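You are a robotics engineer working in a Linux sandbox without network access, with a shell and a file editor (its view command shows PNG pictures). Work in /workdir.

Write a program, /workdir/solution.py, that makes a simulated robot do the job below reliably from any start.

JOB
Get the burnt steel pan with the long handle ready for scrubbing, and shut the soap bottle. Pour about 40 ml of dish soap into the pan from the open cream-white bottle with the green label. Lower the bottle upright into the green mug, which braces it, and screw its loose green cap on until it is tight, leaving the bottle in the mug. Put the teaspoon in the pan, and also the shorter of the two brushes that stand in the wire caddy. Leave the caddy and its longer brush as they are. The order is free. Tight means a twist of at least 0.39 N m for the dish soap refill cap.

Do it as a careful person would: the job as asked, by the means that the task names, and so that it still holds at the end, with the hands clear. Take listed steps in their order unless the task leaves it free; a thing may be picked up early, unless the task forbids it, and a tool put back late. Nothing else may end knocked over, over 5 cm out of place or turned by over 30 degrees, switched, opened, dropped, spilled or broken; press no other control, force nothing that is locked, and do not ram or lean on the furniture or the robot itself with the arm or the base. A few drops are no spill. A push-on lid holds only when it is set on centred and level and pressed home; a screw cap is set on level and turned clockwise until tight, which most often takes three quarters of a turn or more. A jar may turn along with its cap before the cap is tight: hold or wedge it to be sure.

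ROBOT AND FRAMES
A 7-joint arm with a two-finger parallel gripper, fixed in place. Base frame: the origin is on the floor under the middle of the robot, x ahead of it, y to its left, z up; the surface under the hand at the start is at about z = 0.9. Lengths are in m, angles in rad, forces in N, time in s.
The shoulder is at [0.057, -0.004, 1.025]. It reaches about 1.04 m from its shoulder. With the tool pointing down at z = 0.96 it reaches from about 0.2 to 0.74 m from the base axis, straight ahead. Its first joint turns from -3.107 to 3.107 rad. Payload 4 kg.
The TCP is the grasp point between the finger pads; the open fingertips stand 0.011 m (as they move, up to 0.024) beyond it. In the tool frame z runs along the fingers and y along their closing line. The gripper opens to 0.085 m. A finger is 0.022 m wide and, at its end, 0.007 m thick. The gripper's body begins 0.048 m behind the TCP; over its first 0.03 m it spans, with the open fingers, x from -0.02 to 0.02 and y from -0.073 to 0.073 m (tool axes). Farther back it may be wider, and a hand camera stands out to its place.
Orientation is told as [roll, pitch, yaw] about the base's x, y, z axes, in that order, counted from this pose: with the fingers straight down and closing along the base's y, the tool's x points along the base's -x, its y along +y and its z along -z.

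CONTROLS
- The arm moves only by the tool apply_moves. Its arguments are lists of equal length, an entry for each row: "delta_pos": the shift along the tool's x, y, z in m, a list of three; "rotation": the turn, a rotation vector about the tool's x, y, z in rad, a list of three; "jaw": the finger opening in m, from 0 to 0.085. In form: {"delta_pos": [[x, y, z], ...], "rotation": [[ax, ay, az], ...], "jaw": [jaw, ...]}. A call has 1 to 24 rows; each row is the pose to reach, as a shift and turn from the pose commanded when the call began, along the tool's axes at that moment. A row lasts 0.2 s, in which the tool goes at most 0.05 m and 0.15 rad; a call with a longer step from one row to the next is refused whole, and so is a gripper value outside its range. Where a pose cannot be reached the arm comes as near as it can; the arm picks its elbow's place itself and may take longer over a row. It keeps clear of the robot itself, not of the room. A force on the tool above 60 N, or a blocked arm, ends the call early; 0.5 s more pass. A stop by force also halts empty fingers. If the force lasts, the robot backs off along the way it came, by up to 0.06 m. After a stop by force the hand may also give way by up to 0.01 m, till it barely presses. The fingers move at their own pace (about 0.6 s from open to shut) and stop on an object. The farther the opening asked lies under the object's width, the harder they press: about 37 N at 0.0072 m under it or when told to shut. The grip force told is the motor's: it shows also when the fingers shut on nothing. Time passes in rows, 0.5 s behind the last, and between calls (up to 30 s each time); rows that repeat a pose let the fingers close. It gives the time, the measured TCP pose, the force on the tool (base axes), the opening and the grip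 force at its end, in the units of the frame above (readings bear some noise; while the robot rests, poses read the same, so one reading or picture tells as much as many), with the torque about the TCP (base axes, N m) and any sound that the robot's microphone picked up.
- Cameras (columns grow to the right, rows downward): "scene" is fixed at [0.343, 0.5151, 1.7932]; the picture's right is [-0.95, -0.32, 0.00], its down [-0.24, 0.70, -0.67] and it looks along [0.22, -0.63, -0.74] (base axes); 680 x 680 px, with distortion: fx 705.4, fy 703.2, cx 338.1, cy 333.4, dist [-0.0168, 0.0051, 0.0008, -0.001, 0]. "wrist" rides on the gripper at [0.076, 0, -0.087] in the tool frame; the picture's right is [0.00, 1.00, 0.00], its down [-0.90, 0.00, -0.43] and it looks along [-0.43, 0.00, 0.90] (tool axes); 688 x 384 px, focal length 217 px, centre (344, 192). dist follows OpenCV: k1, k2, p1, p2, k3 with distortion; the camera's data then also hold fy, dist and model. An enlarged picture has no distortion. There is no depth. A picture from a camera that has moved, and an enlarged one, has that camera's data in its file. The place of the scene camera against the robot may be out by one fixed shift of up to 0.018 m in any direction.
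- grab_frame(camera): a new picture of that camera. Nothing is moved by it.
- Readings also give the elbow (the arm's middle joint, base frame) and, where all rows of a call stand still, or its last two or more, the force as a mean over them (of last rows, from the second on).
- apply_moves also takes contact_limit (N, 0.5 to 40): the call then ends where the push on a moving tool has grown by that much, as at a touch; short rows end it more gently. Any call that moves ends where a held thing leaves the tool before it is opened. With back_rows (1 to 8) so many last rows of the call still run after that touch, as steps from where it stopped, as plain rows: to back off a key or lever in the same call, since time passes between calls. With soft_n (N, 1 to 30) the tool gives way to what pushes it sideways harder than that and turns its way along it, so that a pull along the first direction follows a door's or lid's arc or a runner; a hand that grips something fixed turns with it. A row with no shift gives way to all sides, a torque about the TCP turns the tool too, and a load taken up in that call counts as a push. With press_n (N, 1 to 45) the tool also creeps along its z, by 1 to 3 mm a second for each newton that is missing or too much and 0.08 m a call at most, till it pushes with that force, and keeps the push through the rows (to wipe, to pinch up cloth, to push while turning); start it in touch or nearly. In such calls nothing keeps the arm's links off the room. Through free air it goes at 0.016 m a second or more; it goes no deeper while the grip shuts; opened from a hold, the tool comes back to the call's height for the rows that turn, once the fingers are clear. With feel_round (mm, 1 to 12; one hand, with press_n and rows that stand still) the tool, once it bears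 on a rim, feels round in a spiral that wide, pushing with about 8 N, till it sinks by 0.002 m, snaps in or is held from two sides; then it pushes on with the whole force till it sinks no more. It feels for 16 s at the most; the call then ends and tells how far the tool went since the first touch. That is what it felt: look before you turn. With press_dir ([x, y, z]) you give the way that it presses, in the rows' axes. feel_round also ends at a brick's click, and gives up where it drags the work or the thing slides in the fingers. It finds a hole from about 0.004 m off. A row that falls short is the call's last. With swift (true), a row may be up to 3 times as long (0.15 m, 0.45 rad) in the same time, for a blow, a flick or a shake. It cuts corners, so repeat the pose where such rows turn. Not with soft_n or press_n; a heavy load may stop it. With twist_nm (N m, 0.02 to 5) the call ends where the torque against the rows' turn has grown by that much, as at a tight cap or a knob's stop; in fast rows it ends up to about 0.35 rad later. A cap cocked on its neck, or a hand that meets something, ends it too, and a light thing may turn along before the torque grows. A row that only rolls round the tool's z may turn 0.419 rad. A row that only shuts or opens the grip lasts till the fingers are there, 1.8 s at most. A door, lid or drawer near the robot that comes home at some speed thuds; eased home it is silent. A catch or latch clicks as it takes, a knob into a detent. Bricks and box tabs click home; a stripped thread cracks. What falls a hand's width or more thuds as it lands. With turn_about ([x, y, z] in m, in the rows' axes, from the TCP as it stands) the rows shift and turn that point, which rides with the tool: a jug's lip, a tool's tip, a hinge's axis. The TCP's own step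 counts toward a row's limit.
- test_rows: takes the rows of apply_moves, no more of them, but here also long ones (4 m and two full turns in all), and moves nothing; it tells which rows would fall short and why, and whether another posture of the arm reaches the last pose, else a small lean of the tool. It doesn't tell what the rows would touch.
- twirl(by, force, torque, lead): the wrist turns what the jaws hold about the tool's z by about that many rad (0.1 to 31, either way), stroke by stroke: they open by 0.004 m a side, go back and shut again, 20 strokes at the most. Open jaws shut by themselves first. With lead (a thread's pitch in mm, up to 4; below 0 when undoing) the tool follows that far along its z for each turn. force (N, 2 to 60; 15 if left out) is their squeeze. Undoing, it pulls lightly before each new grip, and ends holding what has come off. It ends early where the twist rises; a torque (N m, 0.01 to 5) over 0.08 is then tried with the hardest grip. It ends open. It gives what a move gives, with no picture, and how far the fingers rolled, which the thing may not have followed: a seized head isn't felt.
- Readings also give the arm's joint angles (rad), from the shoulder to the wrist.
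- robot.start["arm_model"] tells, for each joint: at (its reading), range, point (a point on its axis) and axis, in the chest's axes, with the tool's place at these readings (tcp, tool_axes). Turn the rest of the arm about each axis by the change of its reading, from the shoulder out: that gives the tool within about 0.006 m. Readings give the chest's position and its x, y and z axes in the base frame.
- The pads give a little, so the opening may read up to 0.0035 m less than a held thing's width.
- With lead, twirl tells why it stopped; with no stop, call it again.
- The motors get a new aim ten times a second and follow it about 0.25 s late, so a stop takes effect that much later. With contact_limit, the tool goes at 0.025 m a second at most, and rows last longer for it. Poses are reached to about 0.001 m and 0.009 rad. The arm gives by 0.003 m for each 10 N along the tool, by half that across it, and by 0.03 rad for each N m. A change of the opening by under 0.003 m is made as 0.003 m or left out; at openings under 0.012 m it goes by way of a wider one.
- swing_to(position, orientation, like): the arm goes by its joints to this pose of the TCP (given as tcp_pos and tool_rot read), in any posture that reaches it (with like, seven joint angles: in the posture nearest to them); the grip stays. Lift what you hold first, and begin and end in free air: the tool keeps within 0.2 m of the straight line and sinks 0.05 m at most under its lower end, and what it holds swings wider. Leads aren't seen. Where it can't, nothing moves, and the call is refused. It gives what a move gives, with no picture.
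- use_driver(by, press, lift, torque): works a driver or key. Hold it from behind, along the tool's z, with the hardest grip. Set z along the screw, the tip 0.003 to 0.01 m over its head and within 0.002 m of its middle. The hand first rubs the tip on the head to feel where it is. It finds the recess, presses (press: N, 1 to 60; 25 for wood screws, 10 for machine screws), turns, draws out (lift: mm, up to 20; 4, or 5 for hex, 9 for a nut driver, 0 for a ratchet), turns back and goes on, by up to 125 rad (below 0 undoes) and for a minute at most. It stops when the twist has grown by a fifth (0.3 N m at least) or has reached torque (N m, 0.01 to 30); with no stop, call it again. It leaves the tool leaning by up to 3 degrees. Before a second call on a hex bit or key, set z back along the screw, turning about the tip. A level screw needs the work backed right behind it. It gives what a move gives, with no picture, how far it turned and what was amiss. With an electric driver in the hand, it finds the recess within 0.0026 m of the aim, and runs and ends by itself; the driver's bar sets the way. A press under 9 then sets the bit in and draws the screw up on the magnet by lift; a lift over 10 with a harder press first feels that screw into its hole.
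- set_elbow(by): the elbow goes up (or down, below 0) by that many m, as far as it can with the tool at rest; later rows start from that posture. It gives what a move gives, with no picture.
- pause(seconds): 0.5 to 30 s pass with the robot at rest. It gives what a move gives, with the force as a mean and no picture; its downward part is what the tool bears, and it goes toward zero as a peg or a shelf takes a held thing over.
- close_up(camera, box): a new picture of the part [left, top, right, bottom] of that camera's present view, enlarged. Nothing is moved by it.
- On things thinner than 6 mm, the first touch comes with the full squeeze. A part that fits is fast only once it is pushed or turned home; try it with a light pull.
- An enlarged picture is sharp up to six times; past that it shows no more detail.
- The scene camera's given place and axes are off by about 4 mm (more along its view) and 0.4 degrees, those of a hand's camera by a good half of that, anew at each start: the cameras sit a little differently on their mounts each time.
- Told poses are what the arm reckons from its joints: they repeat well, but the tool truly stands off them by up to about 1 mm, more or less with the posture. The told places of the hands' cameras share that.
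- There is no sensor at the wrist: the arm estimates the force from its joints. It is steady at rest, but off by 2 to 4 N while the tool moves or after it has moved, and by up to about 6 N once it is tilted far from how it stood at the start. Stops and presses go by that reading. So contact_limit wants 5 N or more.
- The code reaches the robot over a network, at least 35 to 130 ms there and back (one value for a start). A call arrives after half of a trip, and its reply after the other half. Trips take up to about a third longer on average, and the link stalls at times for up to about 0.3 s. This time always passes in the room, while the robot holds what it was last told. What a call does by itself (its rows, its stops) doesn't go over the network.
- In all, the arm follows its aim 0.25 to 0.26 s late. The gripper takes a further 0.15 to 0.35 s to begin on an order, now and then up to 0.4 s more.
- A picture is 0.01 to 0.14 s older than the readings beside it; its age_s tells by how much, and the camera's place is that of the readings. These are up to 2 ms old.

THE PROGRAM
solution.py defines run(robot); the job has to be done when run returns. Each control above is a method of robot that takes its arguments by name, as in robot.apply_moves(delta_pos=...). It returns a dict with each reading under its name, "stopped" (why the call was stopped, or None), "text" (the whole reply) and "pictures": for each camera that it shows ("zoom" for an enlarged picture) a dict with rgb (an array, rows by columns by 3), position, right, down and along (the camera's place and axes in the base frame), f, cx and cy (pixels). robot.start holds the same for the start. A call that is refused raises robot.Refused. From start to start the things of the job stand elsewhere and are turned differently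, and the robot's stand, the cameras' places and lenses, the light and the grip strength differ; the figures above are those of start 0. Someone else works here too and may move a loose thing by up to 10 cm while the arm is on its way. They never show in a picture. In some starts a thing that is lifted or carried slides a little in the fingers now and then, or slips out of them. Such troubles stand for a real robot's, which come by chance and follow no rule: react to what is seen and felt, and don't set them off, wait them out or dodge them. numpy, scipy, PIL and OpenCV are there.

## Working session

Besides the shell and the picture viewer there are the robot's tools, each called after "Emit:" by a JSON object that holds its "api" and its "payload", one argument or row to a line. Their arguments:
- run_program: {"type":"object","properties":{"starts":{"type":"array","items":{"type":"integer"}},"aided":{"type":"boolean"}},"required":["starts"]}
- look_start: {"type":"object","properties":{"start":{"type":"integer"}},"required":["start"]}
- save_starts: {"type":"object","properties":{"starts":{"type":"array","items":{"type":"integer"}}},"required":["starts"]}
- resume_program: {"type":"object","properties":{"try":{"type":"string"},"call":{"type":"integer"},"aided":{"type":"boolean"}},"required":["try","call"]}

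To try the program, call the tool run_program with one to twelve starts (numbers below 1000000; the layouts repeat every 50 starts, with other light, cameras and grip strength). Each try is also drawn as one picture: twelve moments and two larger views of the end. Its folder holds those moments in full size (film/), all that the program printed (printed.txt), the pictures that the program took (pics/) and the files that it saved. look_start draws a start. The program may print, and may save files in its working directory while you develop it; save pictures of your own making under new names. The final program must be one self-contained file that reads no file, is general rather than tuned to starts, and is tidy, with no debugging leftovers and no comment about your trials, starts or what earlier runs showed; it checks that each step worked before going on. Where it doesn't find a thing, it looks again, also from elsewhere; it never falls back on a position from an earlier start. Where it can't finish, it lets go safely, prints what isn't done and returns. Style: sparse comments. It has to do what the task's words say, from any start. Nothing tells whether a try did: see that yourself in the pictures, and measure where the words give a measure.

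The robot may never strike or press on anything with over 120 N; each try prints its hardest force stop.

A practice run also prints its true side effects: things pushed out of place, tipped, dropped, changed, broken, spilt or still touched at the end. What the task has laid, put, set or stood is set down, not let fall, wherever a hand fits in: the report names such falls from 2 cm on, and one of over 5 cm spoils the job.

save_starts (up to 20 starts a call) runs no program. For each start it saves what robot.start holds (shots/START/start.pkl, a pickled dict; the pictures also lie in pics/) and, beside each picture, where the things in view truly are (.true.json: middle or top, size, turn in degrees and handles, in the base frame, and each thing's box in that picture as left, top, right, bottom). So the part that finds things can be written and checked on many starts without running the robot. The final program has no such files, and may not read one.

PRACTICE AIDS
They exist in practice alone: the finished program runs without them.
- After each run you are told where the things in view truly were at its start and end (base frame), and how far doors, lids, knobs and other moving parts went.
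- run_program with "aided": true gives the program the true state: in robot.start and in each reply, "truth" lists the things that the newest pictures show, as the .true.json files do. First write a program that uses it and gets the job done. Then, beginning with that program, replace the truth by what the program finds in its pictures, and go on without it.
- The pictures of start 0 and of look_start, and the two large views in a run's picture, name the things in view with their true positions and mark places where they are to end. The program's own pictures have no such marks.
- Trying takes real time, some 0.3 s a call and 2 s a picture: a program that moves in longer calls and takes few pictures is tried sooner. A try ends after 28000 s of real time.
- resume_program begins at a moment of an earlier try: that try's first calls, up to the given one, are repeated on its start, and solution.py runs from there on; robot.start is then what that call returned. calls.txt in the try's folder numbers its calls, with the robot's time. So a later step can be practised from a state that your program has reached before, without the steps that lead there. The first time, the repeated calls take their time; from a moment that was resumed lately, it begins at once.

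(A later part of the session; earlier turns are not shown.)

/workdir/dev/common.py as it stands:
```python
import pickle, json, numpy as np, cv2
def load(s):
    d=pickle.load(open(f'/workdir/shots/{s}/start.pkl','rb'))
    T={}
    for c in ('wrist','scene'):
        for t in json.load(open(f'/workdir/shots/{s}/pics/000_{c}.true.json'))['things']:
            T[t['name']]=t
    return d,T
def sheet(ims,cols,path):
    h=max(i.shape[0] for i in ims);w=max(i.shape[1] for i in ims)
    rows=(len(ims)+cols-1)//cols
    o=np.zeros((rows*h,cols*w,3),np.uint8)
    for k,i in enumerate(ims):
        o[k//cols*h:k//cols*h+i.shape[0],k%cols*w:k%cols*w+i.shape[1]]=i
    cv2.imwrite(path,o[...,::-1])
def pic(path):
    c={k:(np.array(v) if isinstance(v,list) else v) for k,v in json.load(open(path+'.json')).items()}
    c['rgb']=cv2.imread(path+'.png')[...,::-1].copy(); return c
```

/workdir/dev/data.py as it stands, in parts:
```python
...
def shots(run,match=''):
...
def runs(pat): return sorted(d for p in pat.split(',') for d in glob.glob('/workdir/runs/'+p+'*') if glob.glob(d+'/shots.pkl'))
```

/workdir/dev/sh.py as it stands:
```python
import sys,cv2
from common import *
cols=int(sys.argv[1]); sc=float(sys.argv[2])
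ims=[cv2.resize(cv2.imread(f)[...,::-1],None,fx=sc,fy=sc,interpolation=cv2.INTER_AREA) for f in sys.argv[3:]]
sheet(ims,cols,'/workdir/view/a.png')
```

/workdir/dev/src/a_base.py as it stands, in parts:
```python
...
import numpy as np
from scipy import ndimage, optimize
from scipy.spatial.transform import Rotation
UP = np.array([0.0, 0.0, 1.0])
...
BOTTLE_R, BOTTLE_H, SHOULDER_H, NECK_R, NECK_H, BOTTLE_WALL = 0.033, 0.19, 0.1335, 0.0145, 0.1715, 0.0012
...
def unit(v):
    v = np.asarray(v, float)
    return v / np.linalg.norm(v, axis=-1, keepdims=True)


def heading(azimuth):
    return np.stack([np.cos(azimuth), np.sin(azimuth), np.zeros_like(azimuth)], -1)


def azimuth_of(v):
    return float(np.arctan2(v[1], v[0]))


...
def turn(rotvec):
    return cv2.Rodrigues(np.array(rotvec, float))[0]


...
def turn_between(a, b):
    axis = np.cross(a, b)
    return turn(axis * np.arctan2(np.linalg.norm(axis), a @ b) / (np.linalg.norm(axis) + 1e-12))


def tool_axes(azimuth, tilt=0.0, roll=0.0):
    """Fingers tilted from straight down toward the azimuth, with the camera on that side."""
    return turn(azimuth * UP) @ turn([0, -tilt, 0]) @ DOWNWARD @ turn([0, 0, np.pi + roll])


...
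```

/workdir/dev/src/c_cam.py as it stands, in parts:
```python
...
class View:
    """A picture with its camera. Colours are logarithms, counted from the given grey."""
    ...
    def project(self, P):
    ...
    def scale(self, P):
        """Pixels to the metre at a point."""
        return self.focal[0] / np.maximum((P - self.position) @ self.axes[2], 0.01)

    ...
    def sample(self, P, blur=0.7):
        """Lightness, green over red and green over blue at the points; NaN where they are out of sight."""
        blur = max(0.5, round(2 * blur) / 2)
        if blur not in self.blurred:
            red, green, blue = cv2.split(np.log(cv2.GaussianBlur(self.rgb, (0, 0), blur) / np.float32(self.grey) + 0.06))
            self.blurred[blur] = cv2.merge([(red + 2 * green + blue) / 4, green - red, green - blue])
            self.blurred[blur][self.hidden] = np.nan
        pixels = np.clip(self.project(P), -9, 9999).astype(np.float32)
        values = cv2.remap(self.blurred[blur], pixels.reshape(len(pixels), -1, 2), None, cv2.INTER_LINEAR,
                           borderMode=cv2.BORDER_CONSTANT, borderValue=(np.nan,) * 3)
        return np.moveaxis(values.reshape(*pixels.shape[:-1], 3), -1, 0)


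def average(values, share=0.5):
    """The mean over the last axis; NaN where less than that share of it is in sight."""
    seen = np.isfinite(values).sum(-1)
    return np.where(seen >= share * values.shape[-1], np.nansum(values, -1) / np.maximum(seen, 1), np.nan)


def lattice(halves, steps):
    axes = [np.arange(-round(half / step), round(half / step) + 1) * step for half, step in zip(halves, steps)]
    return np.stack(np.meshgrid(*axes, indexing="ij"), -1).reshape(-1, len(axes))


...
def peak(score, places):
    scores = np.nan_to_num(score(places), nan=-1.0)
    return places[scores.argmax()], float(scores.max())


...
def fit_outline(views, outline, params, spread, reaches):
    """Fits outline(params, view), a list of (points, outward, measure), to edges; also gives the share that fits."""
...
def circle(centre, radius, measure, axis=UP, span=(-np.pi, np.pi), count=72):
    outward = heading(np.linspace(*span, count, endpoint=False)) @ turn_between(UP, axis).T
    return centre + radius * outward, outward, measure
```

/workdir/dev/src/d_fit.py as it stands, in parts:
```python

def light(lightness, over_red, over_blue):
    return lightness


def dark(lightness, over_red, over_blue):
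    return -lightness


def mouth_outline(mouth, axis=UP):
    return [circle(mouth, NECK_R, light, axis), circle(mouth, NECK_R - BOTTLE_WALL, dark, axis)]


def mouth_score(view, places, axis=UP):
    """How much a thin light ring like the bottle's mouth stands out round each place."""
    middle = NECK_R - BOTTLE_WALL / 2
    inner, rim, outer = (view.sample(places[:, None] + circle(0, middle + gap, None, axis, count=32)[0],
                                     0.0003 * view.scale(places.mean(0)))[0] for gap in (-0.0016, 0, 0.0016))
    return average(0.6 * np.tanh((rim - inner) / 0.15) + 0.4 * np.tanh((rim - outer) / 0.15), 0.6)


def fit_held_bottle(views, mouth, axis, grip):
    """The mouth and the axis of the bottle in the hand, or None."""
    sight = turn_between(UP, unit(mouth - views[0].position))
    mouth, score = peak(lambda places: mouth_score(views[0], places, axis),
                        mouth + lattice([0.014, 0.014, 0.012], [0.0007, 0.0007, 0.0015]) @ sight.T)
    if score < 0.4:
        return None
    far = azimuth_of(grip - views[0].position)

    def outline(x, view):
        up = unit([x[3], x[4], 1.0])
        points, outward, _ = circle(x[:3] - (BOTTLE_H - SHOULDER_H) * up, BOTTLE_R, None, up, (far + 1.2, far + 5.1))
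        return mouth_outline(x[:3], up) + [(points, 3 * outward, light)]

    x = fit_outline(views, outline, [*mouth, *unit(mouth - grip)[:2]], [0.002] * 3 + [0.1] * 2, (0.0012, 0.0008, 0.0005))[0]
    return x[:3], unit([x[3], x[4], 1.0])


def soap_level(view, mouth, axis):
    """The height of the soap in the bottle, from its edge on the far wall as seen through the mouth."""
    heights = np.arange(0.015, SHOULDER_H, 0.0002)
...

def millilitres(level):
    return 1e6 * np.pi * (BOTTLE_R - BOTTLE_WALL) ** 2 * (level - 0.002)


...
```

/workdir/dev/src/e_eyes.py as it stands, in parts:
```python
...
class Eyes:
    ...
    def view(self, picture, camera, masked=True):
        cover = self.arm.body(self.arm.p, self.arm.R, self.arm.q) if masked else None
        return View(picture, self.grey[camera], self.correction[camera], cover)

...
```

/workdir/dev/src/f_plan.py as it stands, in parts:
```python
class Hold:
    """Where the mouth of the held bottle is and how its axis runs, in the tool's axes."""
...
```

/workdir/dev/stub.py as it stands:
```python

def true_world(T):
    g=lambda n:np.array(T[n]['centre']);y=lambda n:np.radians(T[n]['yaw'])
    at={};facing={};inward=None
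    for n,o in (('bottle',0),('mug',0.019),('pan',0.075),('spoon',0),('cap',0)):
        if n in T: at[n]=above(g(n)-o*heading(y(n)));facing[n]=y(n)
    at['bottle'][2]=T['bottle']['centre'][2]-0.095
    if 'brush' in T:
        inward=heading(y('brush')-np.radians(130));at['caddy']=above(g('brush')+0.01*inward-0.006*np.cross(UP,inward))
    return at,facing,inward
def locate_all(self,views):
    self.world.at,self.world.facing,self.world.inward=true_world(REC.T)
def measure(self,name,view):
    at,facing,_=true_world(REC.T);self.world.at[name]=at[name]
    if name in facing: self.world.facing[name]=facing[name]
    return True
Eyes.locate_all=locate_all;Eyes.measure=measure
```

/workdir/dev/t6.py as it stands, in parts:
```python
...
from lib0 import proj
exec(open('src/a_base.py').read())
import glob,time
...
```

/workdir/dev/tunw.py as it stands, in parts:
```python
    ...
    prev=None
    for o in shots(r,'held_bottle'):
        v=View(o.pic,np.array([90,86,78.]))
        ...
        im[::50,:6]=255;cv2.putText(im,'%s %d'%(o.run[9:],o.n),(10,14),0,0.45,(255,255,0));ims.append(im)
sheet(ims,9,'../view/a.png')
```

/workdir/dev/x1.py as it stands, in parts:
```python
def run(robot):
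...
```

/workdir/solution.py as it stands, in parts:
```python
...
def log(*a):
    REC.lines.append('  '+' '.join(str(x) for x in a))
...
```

View /workdir/view/a.png

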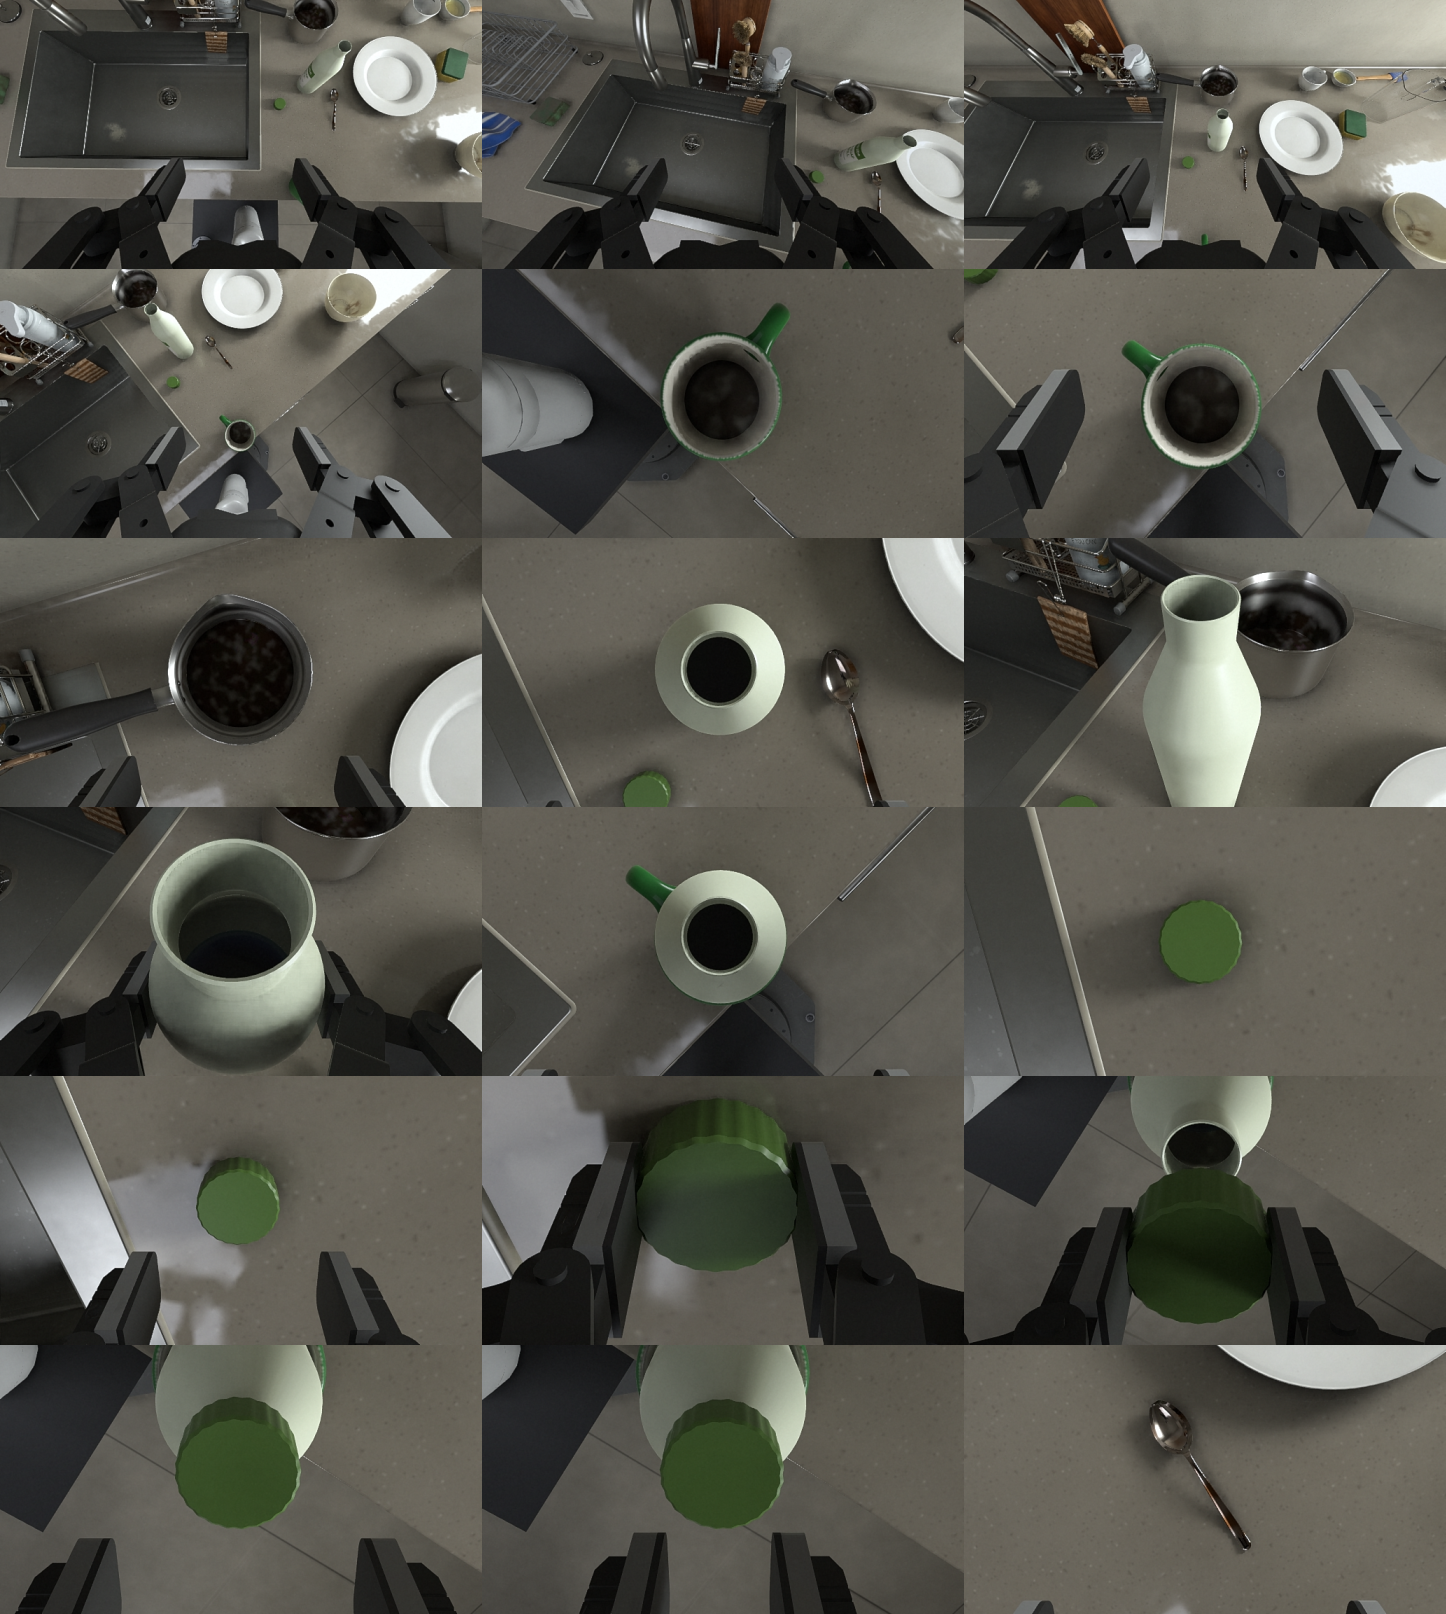

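```bash
cd /workdir/dev; P=../runs/021_start1/pics; python sh.py 3 0.7 $P/111_wrist.png $P/127_wrist.png $P/210_zoom.png $P/227_wrist.png $P/234_zoom.png $P/242_zoom.png $P/247_zoom.png $P/251_zoom.png $P/254_zoom.png $P/260_wrist.png $P/263_wrist.png $P/268_zoom.png $P/275_zoom.png $P/117_zoom.png $P/047_zoom.png; python - <<'E'
import re,collections
T=collections.OrderedDict();last=0
for l in open('/workdir/runs/021_start1/log.txt'):
    m=re.match(r'(\d+) ([\d.]+) (\w+) (\S*) p',l)
    if m and float(m[2])>0:
        k=m[4];T[k]=T.get(k,0)+float(m[2])-last;last=float(m[2])
print({k:round(v) for k,v in T.items() if v>2.5})
E
for r in 020_start1 020_start17 021_start1 021_start17; do stat -c '%y %n' ../runs/$r/solution.py ../runs/$r/pics/000_scene.png ../runs/$r/film.png; done; grep REFUSED ../runs/021_start1/log.txt | cut -c1-250 | sort -k3 | uniq -f2 -c
```

```text
{'survey/outlook/travel/swing': 15, 'survey/outlook/travel/go': 4, 'calibrate/hover:mug/travel/swing': 16, 'calibrate/hover:mug/travel/go': 4, 'pour/find:pan/hover:pan/travel/swing': 5, 'pour/take_bottle/find:bottle/hover:bottle/travel/swing': 3, 'pour/take_bottle/travel/swing': 6, 'pour/take_bottle/feel/go': 4, 'pour/take_bottle/go': 3, 'pour': 11, 'pour/tip': 20, 'pour/tip/wait': 37, 'pour/wait': 3, 'pour/tip/go': 6, 'stand_in_mug': 7, 'stand_in_mug/feel/go': 5, 'set_cap/find:bottle/hover:bottle/travel/swing/swing': 4, 'set_cap/find:bottle/hover:bottle/travel/go': 3, 'set_cap/grip': 5, 'set_cap/travel/swing': 7, 'set_cap/feel/go': 6, 'set_cap/go': 3, 'set_cap/travel/go': 3, 'set_cap/spin': 5, 'tighten/go': 15, 'tighten/settle/go': 4, 'tighten/feel/go': 4, 'tighten': 4, 'tighten/spin': 33, 'spoon/grip': 11, 'spoon/find:spoon/hover:spoon/travel/swing': 13, 'spoon/travel/swing': 17, 'spoon/feel/go': 8, 'spoon/go':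 3, 'spoon/lay/travel/go': 3, 'spoon/lay/travel/swing/swing': 10, 'spoon/lay/go': 4, 'spoon/lay/grip': 4, 'spoon/lay/find:pan/hover:pan/travel/swing': 4, 'brush/travel/go': 7, 'brush/travel/swing': 15, 'brush/grip': 4, 'brush/go': 3, 'brush/feel/go': 4, 'brush': 4, 'brush/lay/travel/go': 5, 'brush/lay/travel/swing': 8, 'brush/lay/go': 4, 'brush/lay/grip': 3, 'brush/lay/find:pan/hover:pan/travel/swing': 4}
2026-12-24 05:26:47.485588662 +0000 ../runs/020_start1/solution.py
1970-01-01 00:00:00.000000000 +0000 ../runs/020_start1/pics/000_scene.png
1970-01-01 00:00:00.000000000 +0000 ../runs/020_start1/film.png
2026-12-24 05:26:57.992857736 +0000 ../runs/020_start17/solution.py
1970-01-01 00:00:00.000000000 +0000 ../runs/020_start17/pics/000_scene.png
1970-01-01 00:00:00.000000000 +0000 ../runs/020_start17/film.png
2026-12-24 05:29:05.060670240 +0000 ../runs/021_start1/solution.py
1970-01-01 00:00:00.000000000 +0000 ../runs/021_start1/pics/000_scene.png
1970-01-01 00:00:00.000000000 +0000 ../runs/021_start1/film.png
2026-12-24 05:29:02.017839945 +0000 ../runs/021_start17/solution.py
1970-01-01 00:00:00.000000000 +0000 ../runs/021_start17/pics/000_scene.png
1970-01-01 00:00:00.000000000 +0000 ../runs/021_start17/film.png
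     13 14 REFUSED swing_to it found no way there; nothing moved
```

View /workdir/view/a.png

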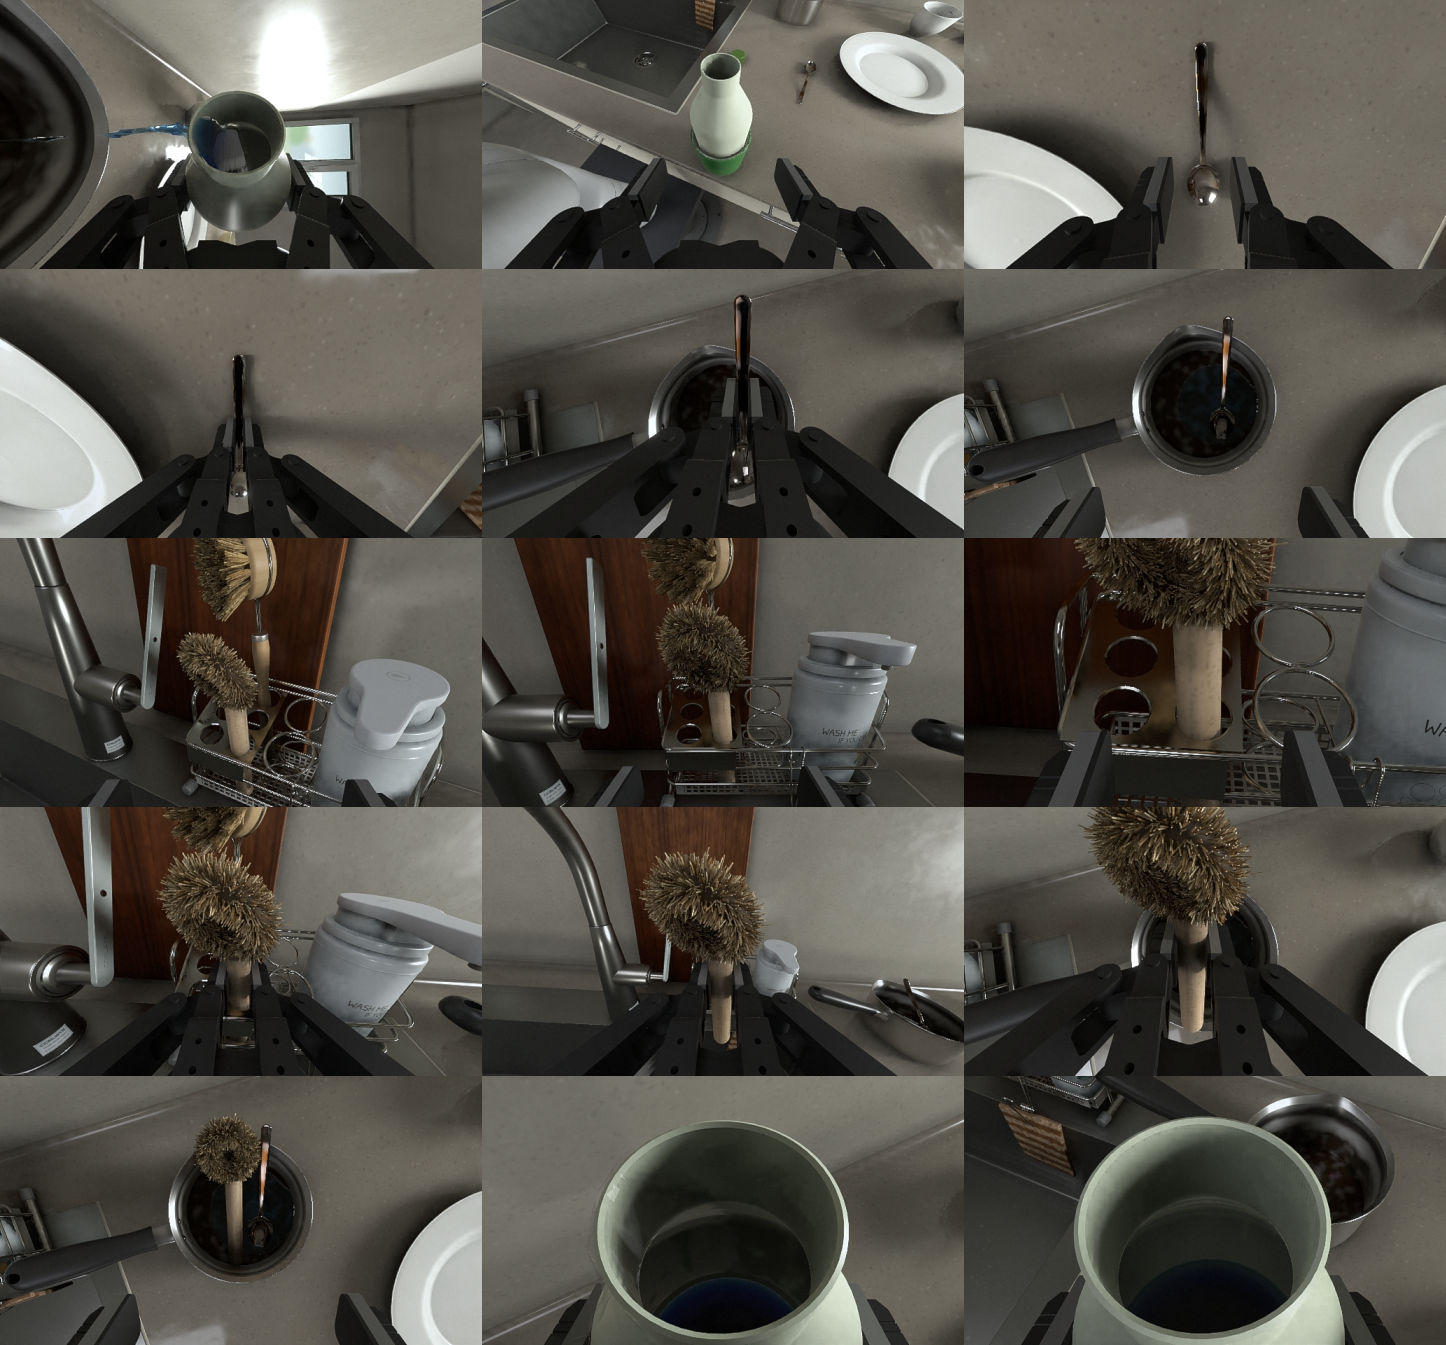

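```bash
cd /workdir/dev; python - <<'E'
import pickle
S,st=pickle.load(open('/workdir/runs/021_start1/shots.pkl','rb'))
print(S[-1]['T']['bottle'],S[-1]['T']['cap'],S[-1]['T']['pan'])
E
grep "held_bottle" ../runs/021_start17/log.txt | cut -d' ' -f1,4 | tr '\n' ' '; echo; grep -n "" ../runs/021_start17/calls.txt | sed -n 30,60p | cut -c1-80; python - <<'E'
import sys; sys.path.insert(0,'/workdir/dev')
from data import *
ims=[]
for r in runs('021,022'):
    for o in shots(r,'held_bottle'):
        if o.pic['f']>700:
            im=(255*(o.pic['rgb'][60:,130:560]/255.)**0.55).astype(np.uint8);cv2.putText(im,'%s %d'%(o.run,o.n),(10,20),0,0.6,(255,255,0));ims.append(cv2.resize(im,None,fx=.8,fy=.8,interpolation=cv2.INTER_AREA))
print(len(ims));sheet(ims[:4]+ims[4:8]+ims[8::2][:8],4,'../view/a.png')
E
```

```text
{'name': 'dish soap refill bottle', 'centre': [0.221, -0.166, 1.002], 'size': [0.066, 0.066, 0.19], 'yaw': 143.0, 'tilt': 0, 'foot_top_z': [0.907, 1.097]} {'name': 'dish soap refill cap', 'centre': [0.221, -0.166, 1.092], 'size': [0.037, 0.037, 0.018], 'yaw': -42.0, 'tilt': 0, 'foot_top_z': [1.083, 1.101]} {'name': 'burnt milk pan', 'centre': [0.763, -0.125, 0.949], 'size': [0.288, 0.145, 0.098], 'yaw': 90.0, 'tilt': 0, 'foot_top_z': [0.9, 0.998], 'handles': [[0.76, -0.04, 0.976]]}
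30 pour/take_bottle/regard_bottle/held_bottle/close_up 32 pour/regard_bottle/held_bottle/close_up 33 pour/regard_bottle/held_bottle/close_up 35 pour/regard_bottle/held_bottle/close_up 36 pour/regard_bottle/held_bottle/close_up 86 pour/regard_bottle/held_bottle/close_up 87 pour/regard_bottle/held_bottle/close_up 89 stand_in_mug/regard_bottle/held_bottle/close_up 
30:30 59.8 s close_up
31:31 62.6 s apply_moves
32:32 62.7 s close_up
33:33 63.1 s close_up
34:34 67.5 s apply_moves
35:35 67.6 s close_up
36:36 68.0 s close_up
37:37 73.4 s apply_moves
38:38 74.5 s pause
39:39 75.6 s pause
40:40 76.7 s pause
41:41 77.8 s pause
42:42 78.6 s apply_moves
43:43 79.7 s pause
44:44 80.8 s pause
45:45 81.9 s pause
46:46 83.0 s pause
47:47 83.8 s apply_moves
48:48 84.8 s pause
49:49 85.9 s pause
50:50 87.1 s pause
51:51 88.2 s pause
52:52 89.0 s apply_moves
53:53 90.0 s pause
54:54 91.1 s pause
55:55 92.2 s pause
56:56 93.3 s pause
57:57 94.1 s apply_moves
58:58 95.2 s pause
59:59 96.3 s pause
60:60 97.4 s pause
1
```

View /workdir/view/a.png

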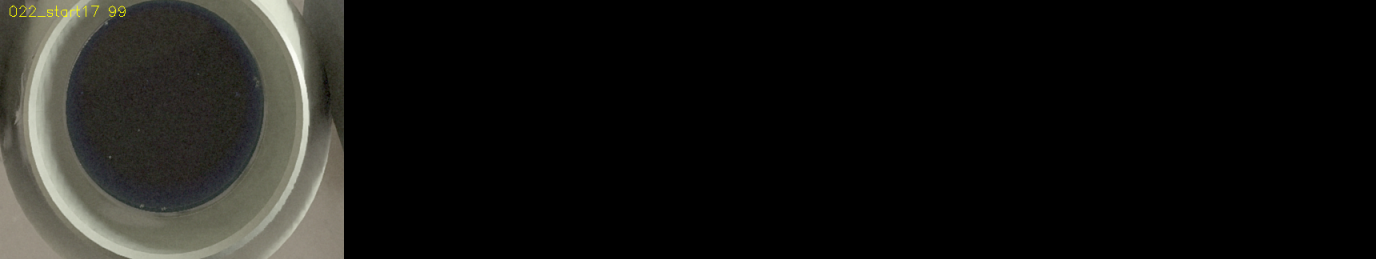

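```bash
cd /workdir/dev; python - <<'E'
from data import *
ims=[]
for r in runs('021,022'):
    for o in shots(r,'held_bottle'):
        print(o.run[9:],o.n,round(o.pic['f']),o.T['bottle']['tilt'],end='; ')
        if o.pic['f']>450:
            im=(255*(o.pic['rgb'][60:,130:560]/255.)**0.55).astype(np.uint8);cv2.putText(im,'%s %d'%(o.run,o.n),(10,20),0,0.6,(255,255,0));ims.append(cv2.resize(im,None,fx=.8,fy=.8,interpolation=cv2.INTER_AREA))
print(len(ims));sheet(ims[:16],4,'../view/a.png')
E
```

```text
1 27 364 0; 1 29 355 0; 1 30 564 0; 1 32 360 0; 1 33 556 0; 1 41 358 1; 1 42 556 1; 1 86 356 1; 1 87 564 1; 1 89 360 0; 17 30 364 0; 17 32 361 0; 17 33 575 0; 17 35 364 1; 17 36 579 1; 17 86 367 0; 17 87 571 0; 17 89 363 0; 17 5 364 0; 17 6 575 0; 17 8 366 0; 17 9 575 0; 17 21 364 0; 17 22 575 0; 17 24 364 0; 17 25 583 0; 17 37 367 3; 17 38 583 3; 17 40 369 3; 17 41 575 3; 17 53 366 4; 17 54 627 4; 17 56 386 5; 17 57 618 5; 17 95 384 6; 17 96 673 6; 17 98 407 6; 17 99 707 6; 17
```

View /workdir/view/a.png

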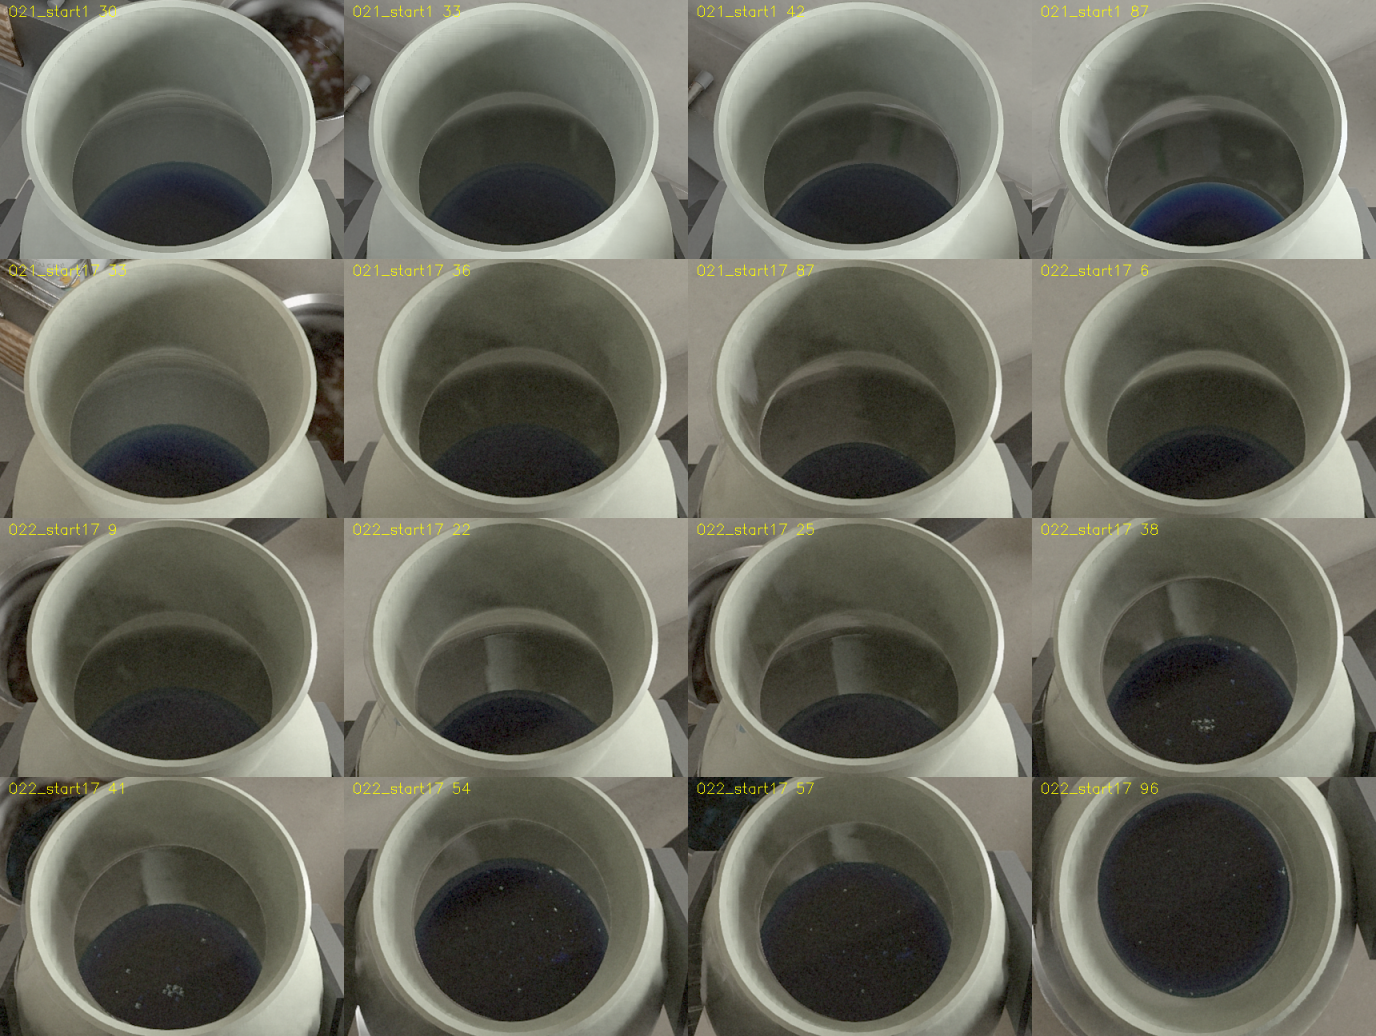

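```bash
cd /workdir/dev; python -c "import matplotlib" ; cat > tprof.py <<'E'
from data import *
ims=[]
for r in runs(sys.argv[1]):
    prev=None
    for o in shots(r,'held_bottle'):
        v=View(o.pic,np.array([90,86,78.]))
        two=prev is not None and prev[0]==o.n-1 and o.pic['f']>prev[1].focal[0]*1.2
        vs=[prev[1],v] if two else [v];prev=(o.n,v)
        if not two or o.T['bottle']['tilt']>2: continue
        m,ax=fit_held_bottle(vs,o.p+0.072*UP,UP,o.p);ax=o.R@Hold.SQUARE
        hs=np.arange(0.115,0.06,-0.0002);az=azimuth_of(o.R[:,2])
        P=m+(hs[:,None,None]-0.19)*ax+0.0318*heading(az+np.linspace(0.35,-0.35,70))
        c=np.log(cv2.remap(cv2.GaussianBlur(v.rgb,(0,0),0.7),v.project(P).astype(np.float32),None,cv2.INTER_LINEAR).mean(1)+5)
        c-=c[:40].mean(0)
        im=np.full((220,330,3),255,np.uint8);im[:,::25]=225;im[60]=200;im[:,-3:]=0
        for k in range(3): cv2.polylines(im,[np.c_[np.arange(len(c)),60-150*c[:,k]].astype(np.int32)],False,tuple(200*int(j==k) for j in range(3)))
        cv2.putText(im,'%s %d'%(o.run,o.n),(10,210),0,0.45,(0,0,0));ims.append(im)
sheet(ims,4,'../view/a.png')
E
python tprof.py 021,022
```

```text
Traceback (most recent call last):
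  File "<string>", line 1, in <module>
    import matplotlib
ModuleNotFoundError: No module named 'matplotlib'
```

View /workdir/view/a.png

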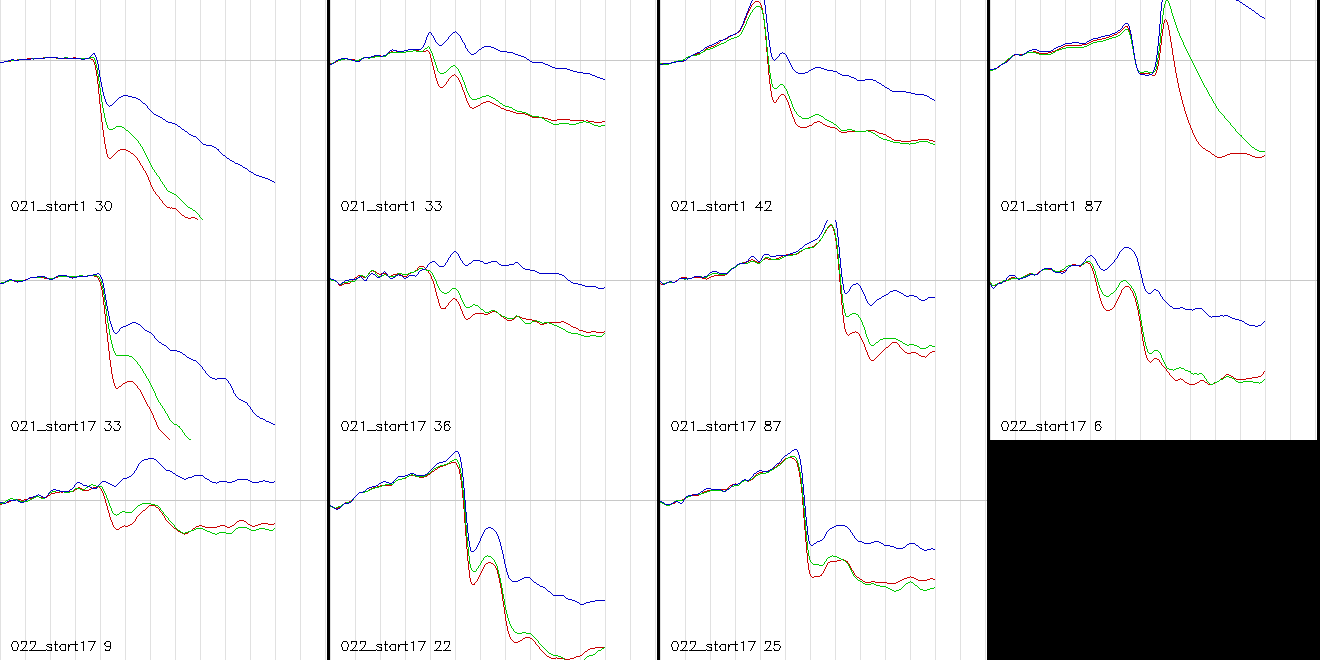

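```bash
cd /workdir/dev; python - <<'E'
s=open('src/d_fit.py').read()
a=s.index('def light(');b=s.index('def millilitres')
new='''def light(lightness, over_red, over_blue):
    return np.exp(lightness) / average(np.exp(lightness), 0.3)[..., None]


def dark(*colour):
    return -light(*colour)


def mouth_outline(mouth, axis=UP):
    return [circle(mouth, NECK_R, light, axis), circle(mouth, NECK_R - BOTTLE_WALL, dark, axis)]


def mouth_score(view, places, axis=UP):
    """How much a thin light ring like the bottle's mouth stands out round each place."""
    middle = NECK_R - BOTTLE_WALL / 2
    inner, rim, outer = (view.sample(places[:, None] + circle(0, middle + gap, None, axis, count=32)[0],
                                     0.0003 * view.scale(places.mean(0)))[0] for gap in (-0.0016, 0, 0.0016))
    return average(0.6 * np.tanh((rim - inner) / 0.15) + 0.4 * np.tanh((rim - outer) / 0.15), 0.6)


def near_mouth(view, mouth, axis, half):
    """The bottle's mouth as seen from a few centimetres away, or None."""
    sight = turn_between(UP, unit(mouth - view.position))
    mouth, score = peak(lambda places: mouth_score(view, places, axis),
                        mouth + lattice([half] * 3, [0.0007, 0.0007, 0.0015]) @ sight.T)
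    if score < 0.4:
        return None
    return fit_outline([view], lambda x, _: mouth_outline(x, axis), mouth, [0.002] * 3, (0.001, 0.0006, 0.0004))[0]


def bottle_lean(views, mouth, axis, pivot):
    """The mouth and axis of a bottle that has turned about the pivot, from the rings of its neck and shoulder."""
    def outline(x, view):
        up = turn(x[3] * pivot + x[4] * np.cross(axis, pivot)) @ axis
        far = azimuth_of(np.cross(pivot, up))
        points, outward, _ = circle(x[:3] - (BOTTLE_H - SHOULDER_H) * up, BOTTLE_R, None, up, (far + 1.2, far + 5.1))
        throat = circle(x[:3] - (BOTTLE_H - NECK_H) * up, NECK_R - BOTTLE_WALL, dark, up, (far - 1.9, far + 1.9))
        return mouth_outline(x[:3], up) + [(points, 3 * outward, light), throat]

    x = max((fit_outline(views, outline, [*mouth, lean, 0], [0.002] * 3 + [0.1, 0.03], (0.001, 0.0006, 0.0004))
             for lean in (0.0, -0.07, 0.07)), key=lambda fit: fit[1])[0]
    return x[:3], turn(x[3] * pivot + x[4] * np.cross(axis, pivot)) @ axis


def soap_level(view, mouth, axis):
    """The height of the soap in the bottle, from its edge on the far wall as seen through the mouth; or None."""
    heights = np.arange(SHOULDER_H, 0.015, -0.0002)
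    foot = mouth - BOTTLE_H * axis
    wall = circle(foot, BOTTLE_R - BOTTLE_WALL, None, axis, azimuth_of(mouth - view.position) + np.array([-0.5, 0.5]), 70)[0]
    P = wall - np.outer(wall[:, 2] - foot[2], axis / axis[2]) + heights[:, None, None] * axis
    colour = view.sample(P, 0.5)
    for window in (mouth, mouth - (BOTTLE_H - NECK_H + 0.003) * axis):
        rays = P - view.position
        passing = view.position + rays * ((window - view.position) @ axis / (rays @ axis))[..., None]
        colour[:, np.linalg.norm(passing - window, axis=-1) > NECK_R - BOTTLE_WALL - 0.0004] = np.nan
    lightness, over_red, over_blue = average(colour, 0.3)
    seen = np.flatnonzero(np.isfinite(lightness))
    if len(seen) < 100:
        return None
    red, blueness = (lightness - 0.75 * over_red + 0.25 * over_blue)[seen], (over_red - over_blue)[seen]
    blueness = ndimage.gaussian_filter1d(blueness, 8, mode="nearest")
    soapy = np.flatnonzero(blueness > np.percentile(blueness, 10) + 0.1)
    if len(soapy) < 15:
        return None
    onset = len(seen) - len(soapy)
    fall = -10 * ndimage.gaussian_filter1d(red, 4, order=1, mode="nearest")
    fall[np.abs(np.arange(len(seen)) - onset + 20) > 45] = 0
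    edges = signal.find_peaks(fall, height=max(0.06, 0.2 * fall.max()))[0]
    return float(heights[seen[edges[0]]]) if len(edges) else None


'''
open('src/d_fit.py','w').write(s[:a]+new+s[b:])
s=open('src/a_base.py').read().replace('ndimage, optimize','ndimage, optimize, signal');open('src/a_base.py','w').write(s)
E
cat > tlev.py <<'E'
from data import *
for r in runs(sys.argv[1]):
    prev=None
    for o in shots(r,'held_bottle'):
        v=View(o.pic,np.array([90,86,78.]));Q=tool_axes(0,0.9)@o.R.T
        two=prev is not None and prev[0]==o.n-1 and o.pic['f']>prev[1].focal[0]*1.2
        vs=[prev[1],v] if two else [v];prev=(o.n,v)
        ax0=o.R@Hold.SQUARE;t0=time.time()
        m=near_mouth(vs[0],o.p+0.072*ax0,ax0,0.018)
        if m is None: print('none');continue
        if two: m=near_mouth(v,m,ax0,0.002)
        t1=time.time()
        m2,ax=bottle_lean(vs,m,unit(m-o.p),-o.R[:,1]);t2=time.time()
        lv=[soap_level(v,m,ax0),soap_level(v,m,unit(m-o.p)),soap_level(v,m2,ax)]
        print(o.run[9:],o.n,int(two),(1000*Q@(m-o.p)).round(2),(1000*Q@(m2-o.p)).round(1),(Q@ax)[:2].round(3),'cen',(1000*Q@(m2-0.095*ax-o.T['bottle']['centre'])).round(1),[l and round(millilitres(l)) for l in lv],round(t1-t0,1),round(t2-t1,1))
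E
python tlev.py 021,022
```

```text
Traceback (most recent call last):
  File "/workdir/dev/tlev.py", line 9, in <module>
    m=near_mouth(vs[0],o.p+0.072*ax0,ax0,0.018)
  File "<string>", line 549, in near_mouth
  File "<string>", line 486, in peak
  File "<string>", line 549, in <lambda>
  File "<string>", line 541, in mouth_score
  File "<string>", line 541, in <genexpr>
  File "<string>", line 465, in sample
cv2.error: OpenCV(4.12.0) /io/opencv/modules/imgproc/src/imgwarp.cpp:1713: error: (-215:Assertion failed) dst.cols < SHRT_MAX && dst.rows < SHRT_MAX && src.cols < SHRT_MAX && src.rows < SHRT_MAX in function 'remap'
```

```bash
cd /workdir/dev; python - <<'E'
s=open('src/c_cam.py').read()
old=s[s.index("        pixels = np.clip(self.project(P), -9, 9999)"):s.index("def average")]
new='''        pixels = np.clip(self.project(P), -9, 9999).astype(np.float32)
        count = pixels.size // 2
        values = cv2.remap(self.blurred[blur], np.resize(pixels, (count // 512 + 1, 512, 2)), None, cv2.INTER_LINEAR,
                           borderMode=cv2.BORDER_CONSTANT, borderValue=(np.nan,) * 3)
        return values.reshape(-1, 3)[:count].T.reshape(3, *pixels.shape[:-1])


'''
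open('src/c_cam.py','w').write(s.replace(old,new))
E
python tlev.py 021,022
```

```text
1 27 0 [ 0.21  0.9  74.19] [ 0.2  0.9 74.4] [0.015 0.005] cen [-1.6  0.4  3.1] [None, None, None] 1.1 1.0
1 29 0 [ 0.61  1.06 73.56] [ 0.6  1.  73.5] [-0.002  0.   ] cen [0.8 1.4 3. ] [None, None, None] 0.9 0.4
1 30 1 [ 0.66  0.97 73.27] [ 0.6  1.  73.4] [-0.001 -0.001] cen [0.8 1.4 2.9] [None, None, None] 0.7 0.8
1 32 0 [ 0.65  1.1  74.17] [ 0.7  1.1 74.1] [-0.004  0.   ] cen [0.6 1.9 3. ] [294, 302, 291] 0.7 0.4
1 33 1 [ 0.67  1.11 73.97] [ 0.7  1.1 74. ] [-0.003  0.   ] cen [0.6 1.9 2.9] [294, 301, 291] 0.7 0.7
1 41 0 [ 0.59  1.22 74.12] [ 0.6  1.2 74. ] [-0.005  0.   ] cen [1.3 1.4 2.7] [291, 299, 288] 0.6 0.3
1 42 1 [ 0.61  1.23 74.01] [ 0.6  1.3 74. ] [-0.004 -0.   ] cen [1.2 1.5 2.7] [292, 300, 289] 0.8 0.6
1 86 0 [ 1.35  1.15 73.9 ] [ 1.3  1.1 73.9] [-0.001 -0.005] cen [0.5 1.6 2.4] [268, 286, 267] 0.6 0.4
1 87 1 [ 1.16  0.79 74.62] [ 1.4  1.1 73.9] [-0.001 -0.005] cen [0.6 1.7 2.4] [269, 284, 268] 0.8 0.8
1 89 0 [ 0.66  0.72 74.2 ] [ 0.7  0.7 74.2] [ 0.003 -0.   ] cen [-0.2  1.1  2.6] [263, 272, 265] 0.9 0.6
17 30 0 [ 1.37 -0.16 73.43] [ 1.4 -0.1 73.7] [0.028 0.001] cen [-1.7 -0.6  2.3] [None, None, None] 0.8 0.7
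17 32 0 [ 1.43 -0.23 73.23] [ 1.5 -0.2 73.4] [0.023 0.005] cen [-1.  -1.1  2.4] [242, None, None] 0.7 0.5
17 33 1 [ 1.38 -0.36 72.89] [ 1.3 -0.3 73.3] [0.023 0.001] cen [-1.1 -0.7  2.3] [230, 248, 251] 0.8 0.8
17 35 0 [1.440e+00 4.000e-02 7.321e+01] [ 1.7  0.4 72.5] [-0.009 -0.002] cen [ 2.6 -0.   1.5] [293, 307, 286] 0.7 0.4
17 36 1 [ 1.54 -0.47 72.7 ] [ 1.7  0.2 72.4] [ 0.    -0.003] cen [ 1.7 -0.1  1.4] [293, 308, 293] 0.7 1.2
17 86 0 [ 1.59 -0.57 73.86] [ 1.8 -0.2 73.2] [-0.006 -0.002] cen [ 1.9 -0.2  1.2] [243, 263, 238] 1.0 0.6
17 87 1 [ 1.77 -0.61 74.17] [ 2.  -0.3 73.3] [-0.005 -0.003] cen [ 2.  -0.1  1.3] [245, 267, 242] 1.1 1.2
17 89 0 [ 1.84 -0.12 72.84] [ 1.9 -0.1 72.8] [-0.004  0.   ] cen [ 2.2 -0.4  0.9] [242, 265, 237] 0.8 0.3
17 5 0 [ 1.42  0.11 73.31] [ 1.6  0.5 72.8] [0.002 0.003] cen [ 1.1 -0.1  1.4] [291, 305, 293] 0.6 0.4
17 6 1 [ 1.46  0.09 73.36] [ 1.6  0.5 72.8] [0.002 0.003] cen [ 1.1 -0.1  1.4] [292, 281, 294] 0.9 0.8
17 8 0 [ 1.94  0.28 72.89] [ 1.9  0.3 72.8] [-0.008  0.003] cen [ 2.  -0.1  1.7] [290, 309, 284] 0.8 0.4
17 9 1 [ 1.89  0.11 72.93] [ 1.9  0.3 72.8] [-0.007  0.004] cen [ 1.9 -0.1  1.7] [291, 309, 286] 0.7 1.1
17 21 0 [ 1.77e+00 -7.00e-02  7.26e+01] [ 1.7 -0.  72.7] [0.    0.002] cen [ 1.1 -0.2  1.1] [274, 293, 274] 1.2 0.6
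17 22 1 [ 1.45 -0.38 73.26] [ 1.7 -0.  72.7] [-0.001  0.002] cen [ 1.3 -0.2  1.1] [275, 289, 274] 0.9 0.9
17 24 0 [ 2.420e+00 -3.000e-02  7.194e+01] [ 2.3 -0.  72. ] [-0.002  0.003] cen [ 1.9 -0.1  0.8] [269, 295, 268] 0.6 0.4
17 25 1 [ 1.59 -0.39 72.6 ] [ 1.9 -0.3 72.9] [0.046 0.   ] cen [-2.2  0.3  1.8] [271, 288, 303] 0.9 0.9
17 37 0 [-3.88 -0.67 70.27] [-3.7 -0.4 69.3] [-0.046  0.001] cen [ 1.1 -0.6  0.7] [None, 240, 224] 0.8 0.6
17 38 1 [-3.78 -0.66 70.27] [-3.6 -0.3 69.2] [-0.049  0.001] cen [ 0.6 -1.   0.7] [None, 243, 222] 0.7 1.1
17 40 0 [-3.43 -0.24 70.62] [-3.3 -0.2 70.7] [-0.011 -0.005] cen [-2.4  0.5  2.2] [None, 209, None] 0.8 0.4
17 41 1 [-3.13 -0.12 70.78] [-3.2  0.1 69.6] [-0.056  0.   ] cen [ 1.1 -0.1  1.3] [None, None, 233] 0.8 1.0
17 53 0 [-6.86 -0.63 64.54] [-7.  -0.4 63.5] [-0.08  -0.005] cen [1.3 0.5 1.7] [None, 192, 228] 0.8 0.5
17 54 1 [-6.86 -0.62 64.5 ] [-7.  -0.4 63.6] [-0.081 -0.006] cen [1.4 0.5 1.8] [None, 191, 238] 0.7 0.9
17 56 0 [-6.85 -0.59 65.13] [-6.9 -0.6 65. ] [-0.052 -0.01 ] cen [-1.5  0.7  2.1] [None, 179, None] 0.8 0.3
17 57 1 [-6.45 -0.44 64.84] [-6.7 -0.4 64.7] [-0.048 -0.009] cen [-1.6  0.7  1.9] [None, 193, None] 0.7 0.8
17 95 0 [-13.2   -1.05  56.92] [-13.8  -0.9  56.9] [-0.198  0.029] cen [ 8.5 -3.7  4.1] [None, None, None] 0.6 0.5
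17 96 1 [-13.27  -1.06  57.12] [-14.6  -1.3  57.7] [-0.382 -0.047] cen [25.1  3.1 10.3] [None, None, None] 0.8 1.1
17 98 0 [-14.63  -0.75  52.68] [-15.8  -0.7  53.6] [-0.338 -0.024] cen [22.4  1.8  8.1] [None, None, None] 0.8 0.5
17 99 1 [-13.79  -1.33  53.08] [-14.7  -1.1  51.8] [-0.176 -0.03 ] cen [6.8 2.5 2.2] [None, None, None] 0.8 1.0
```

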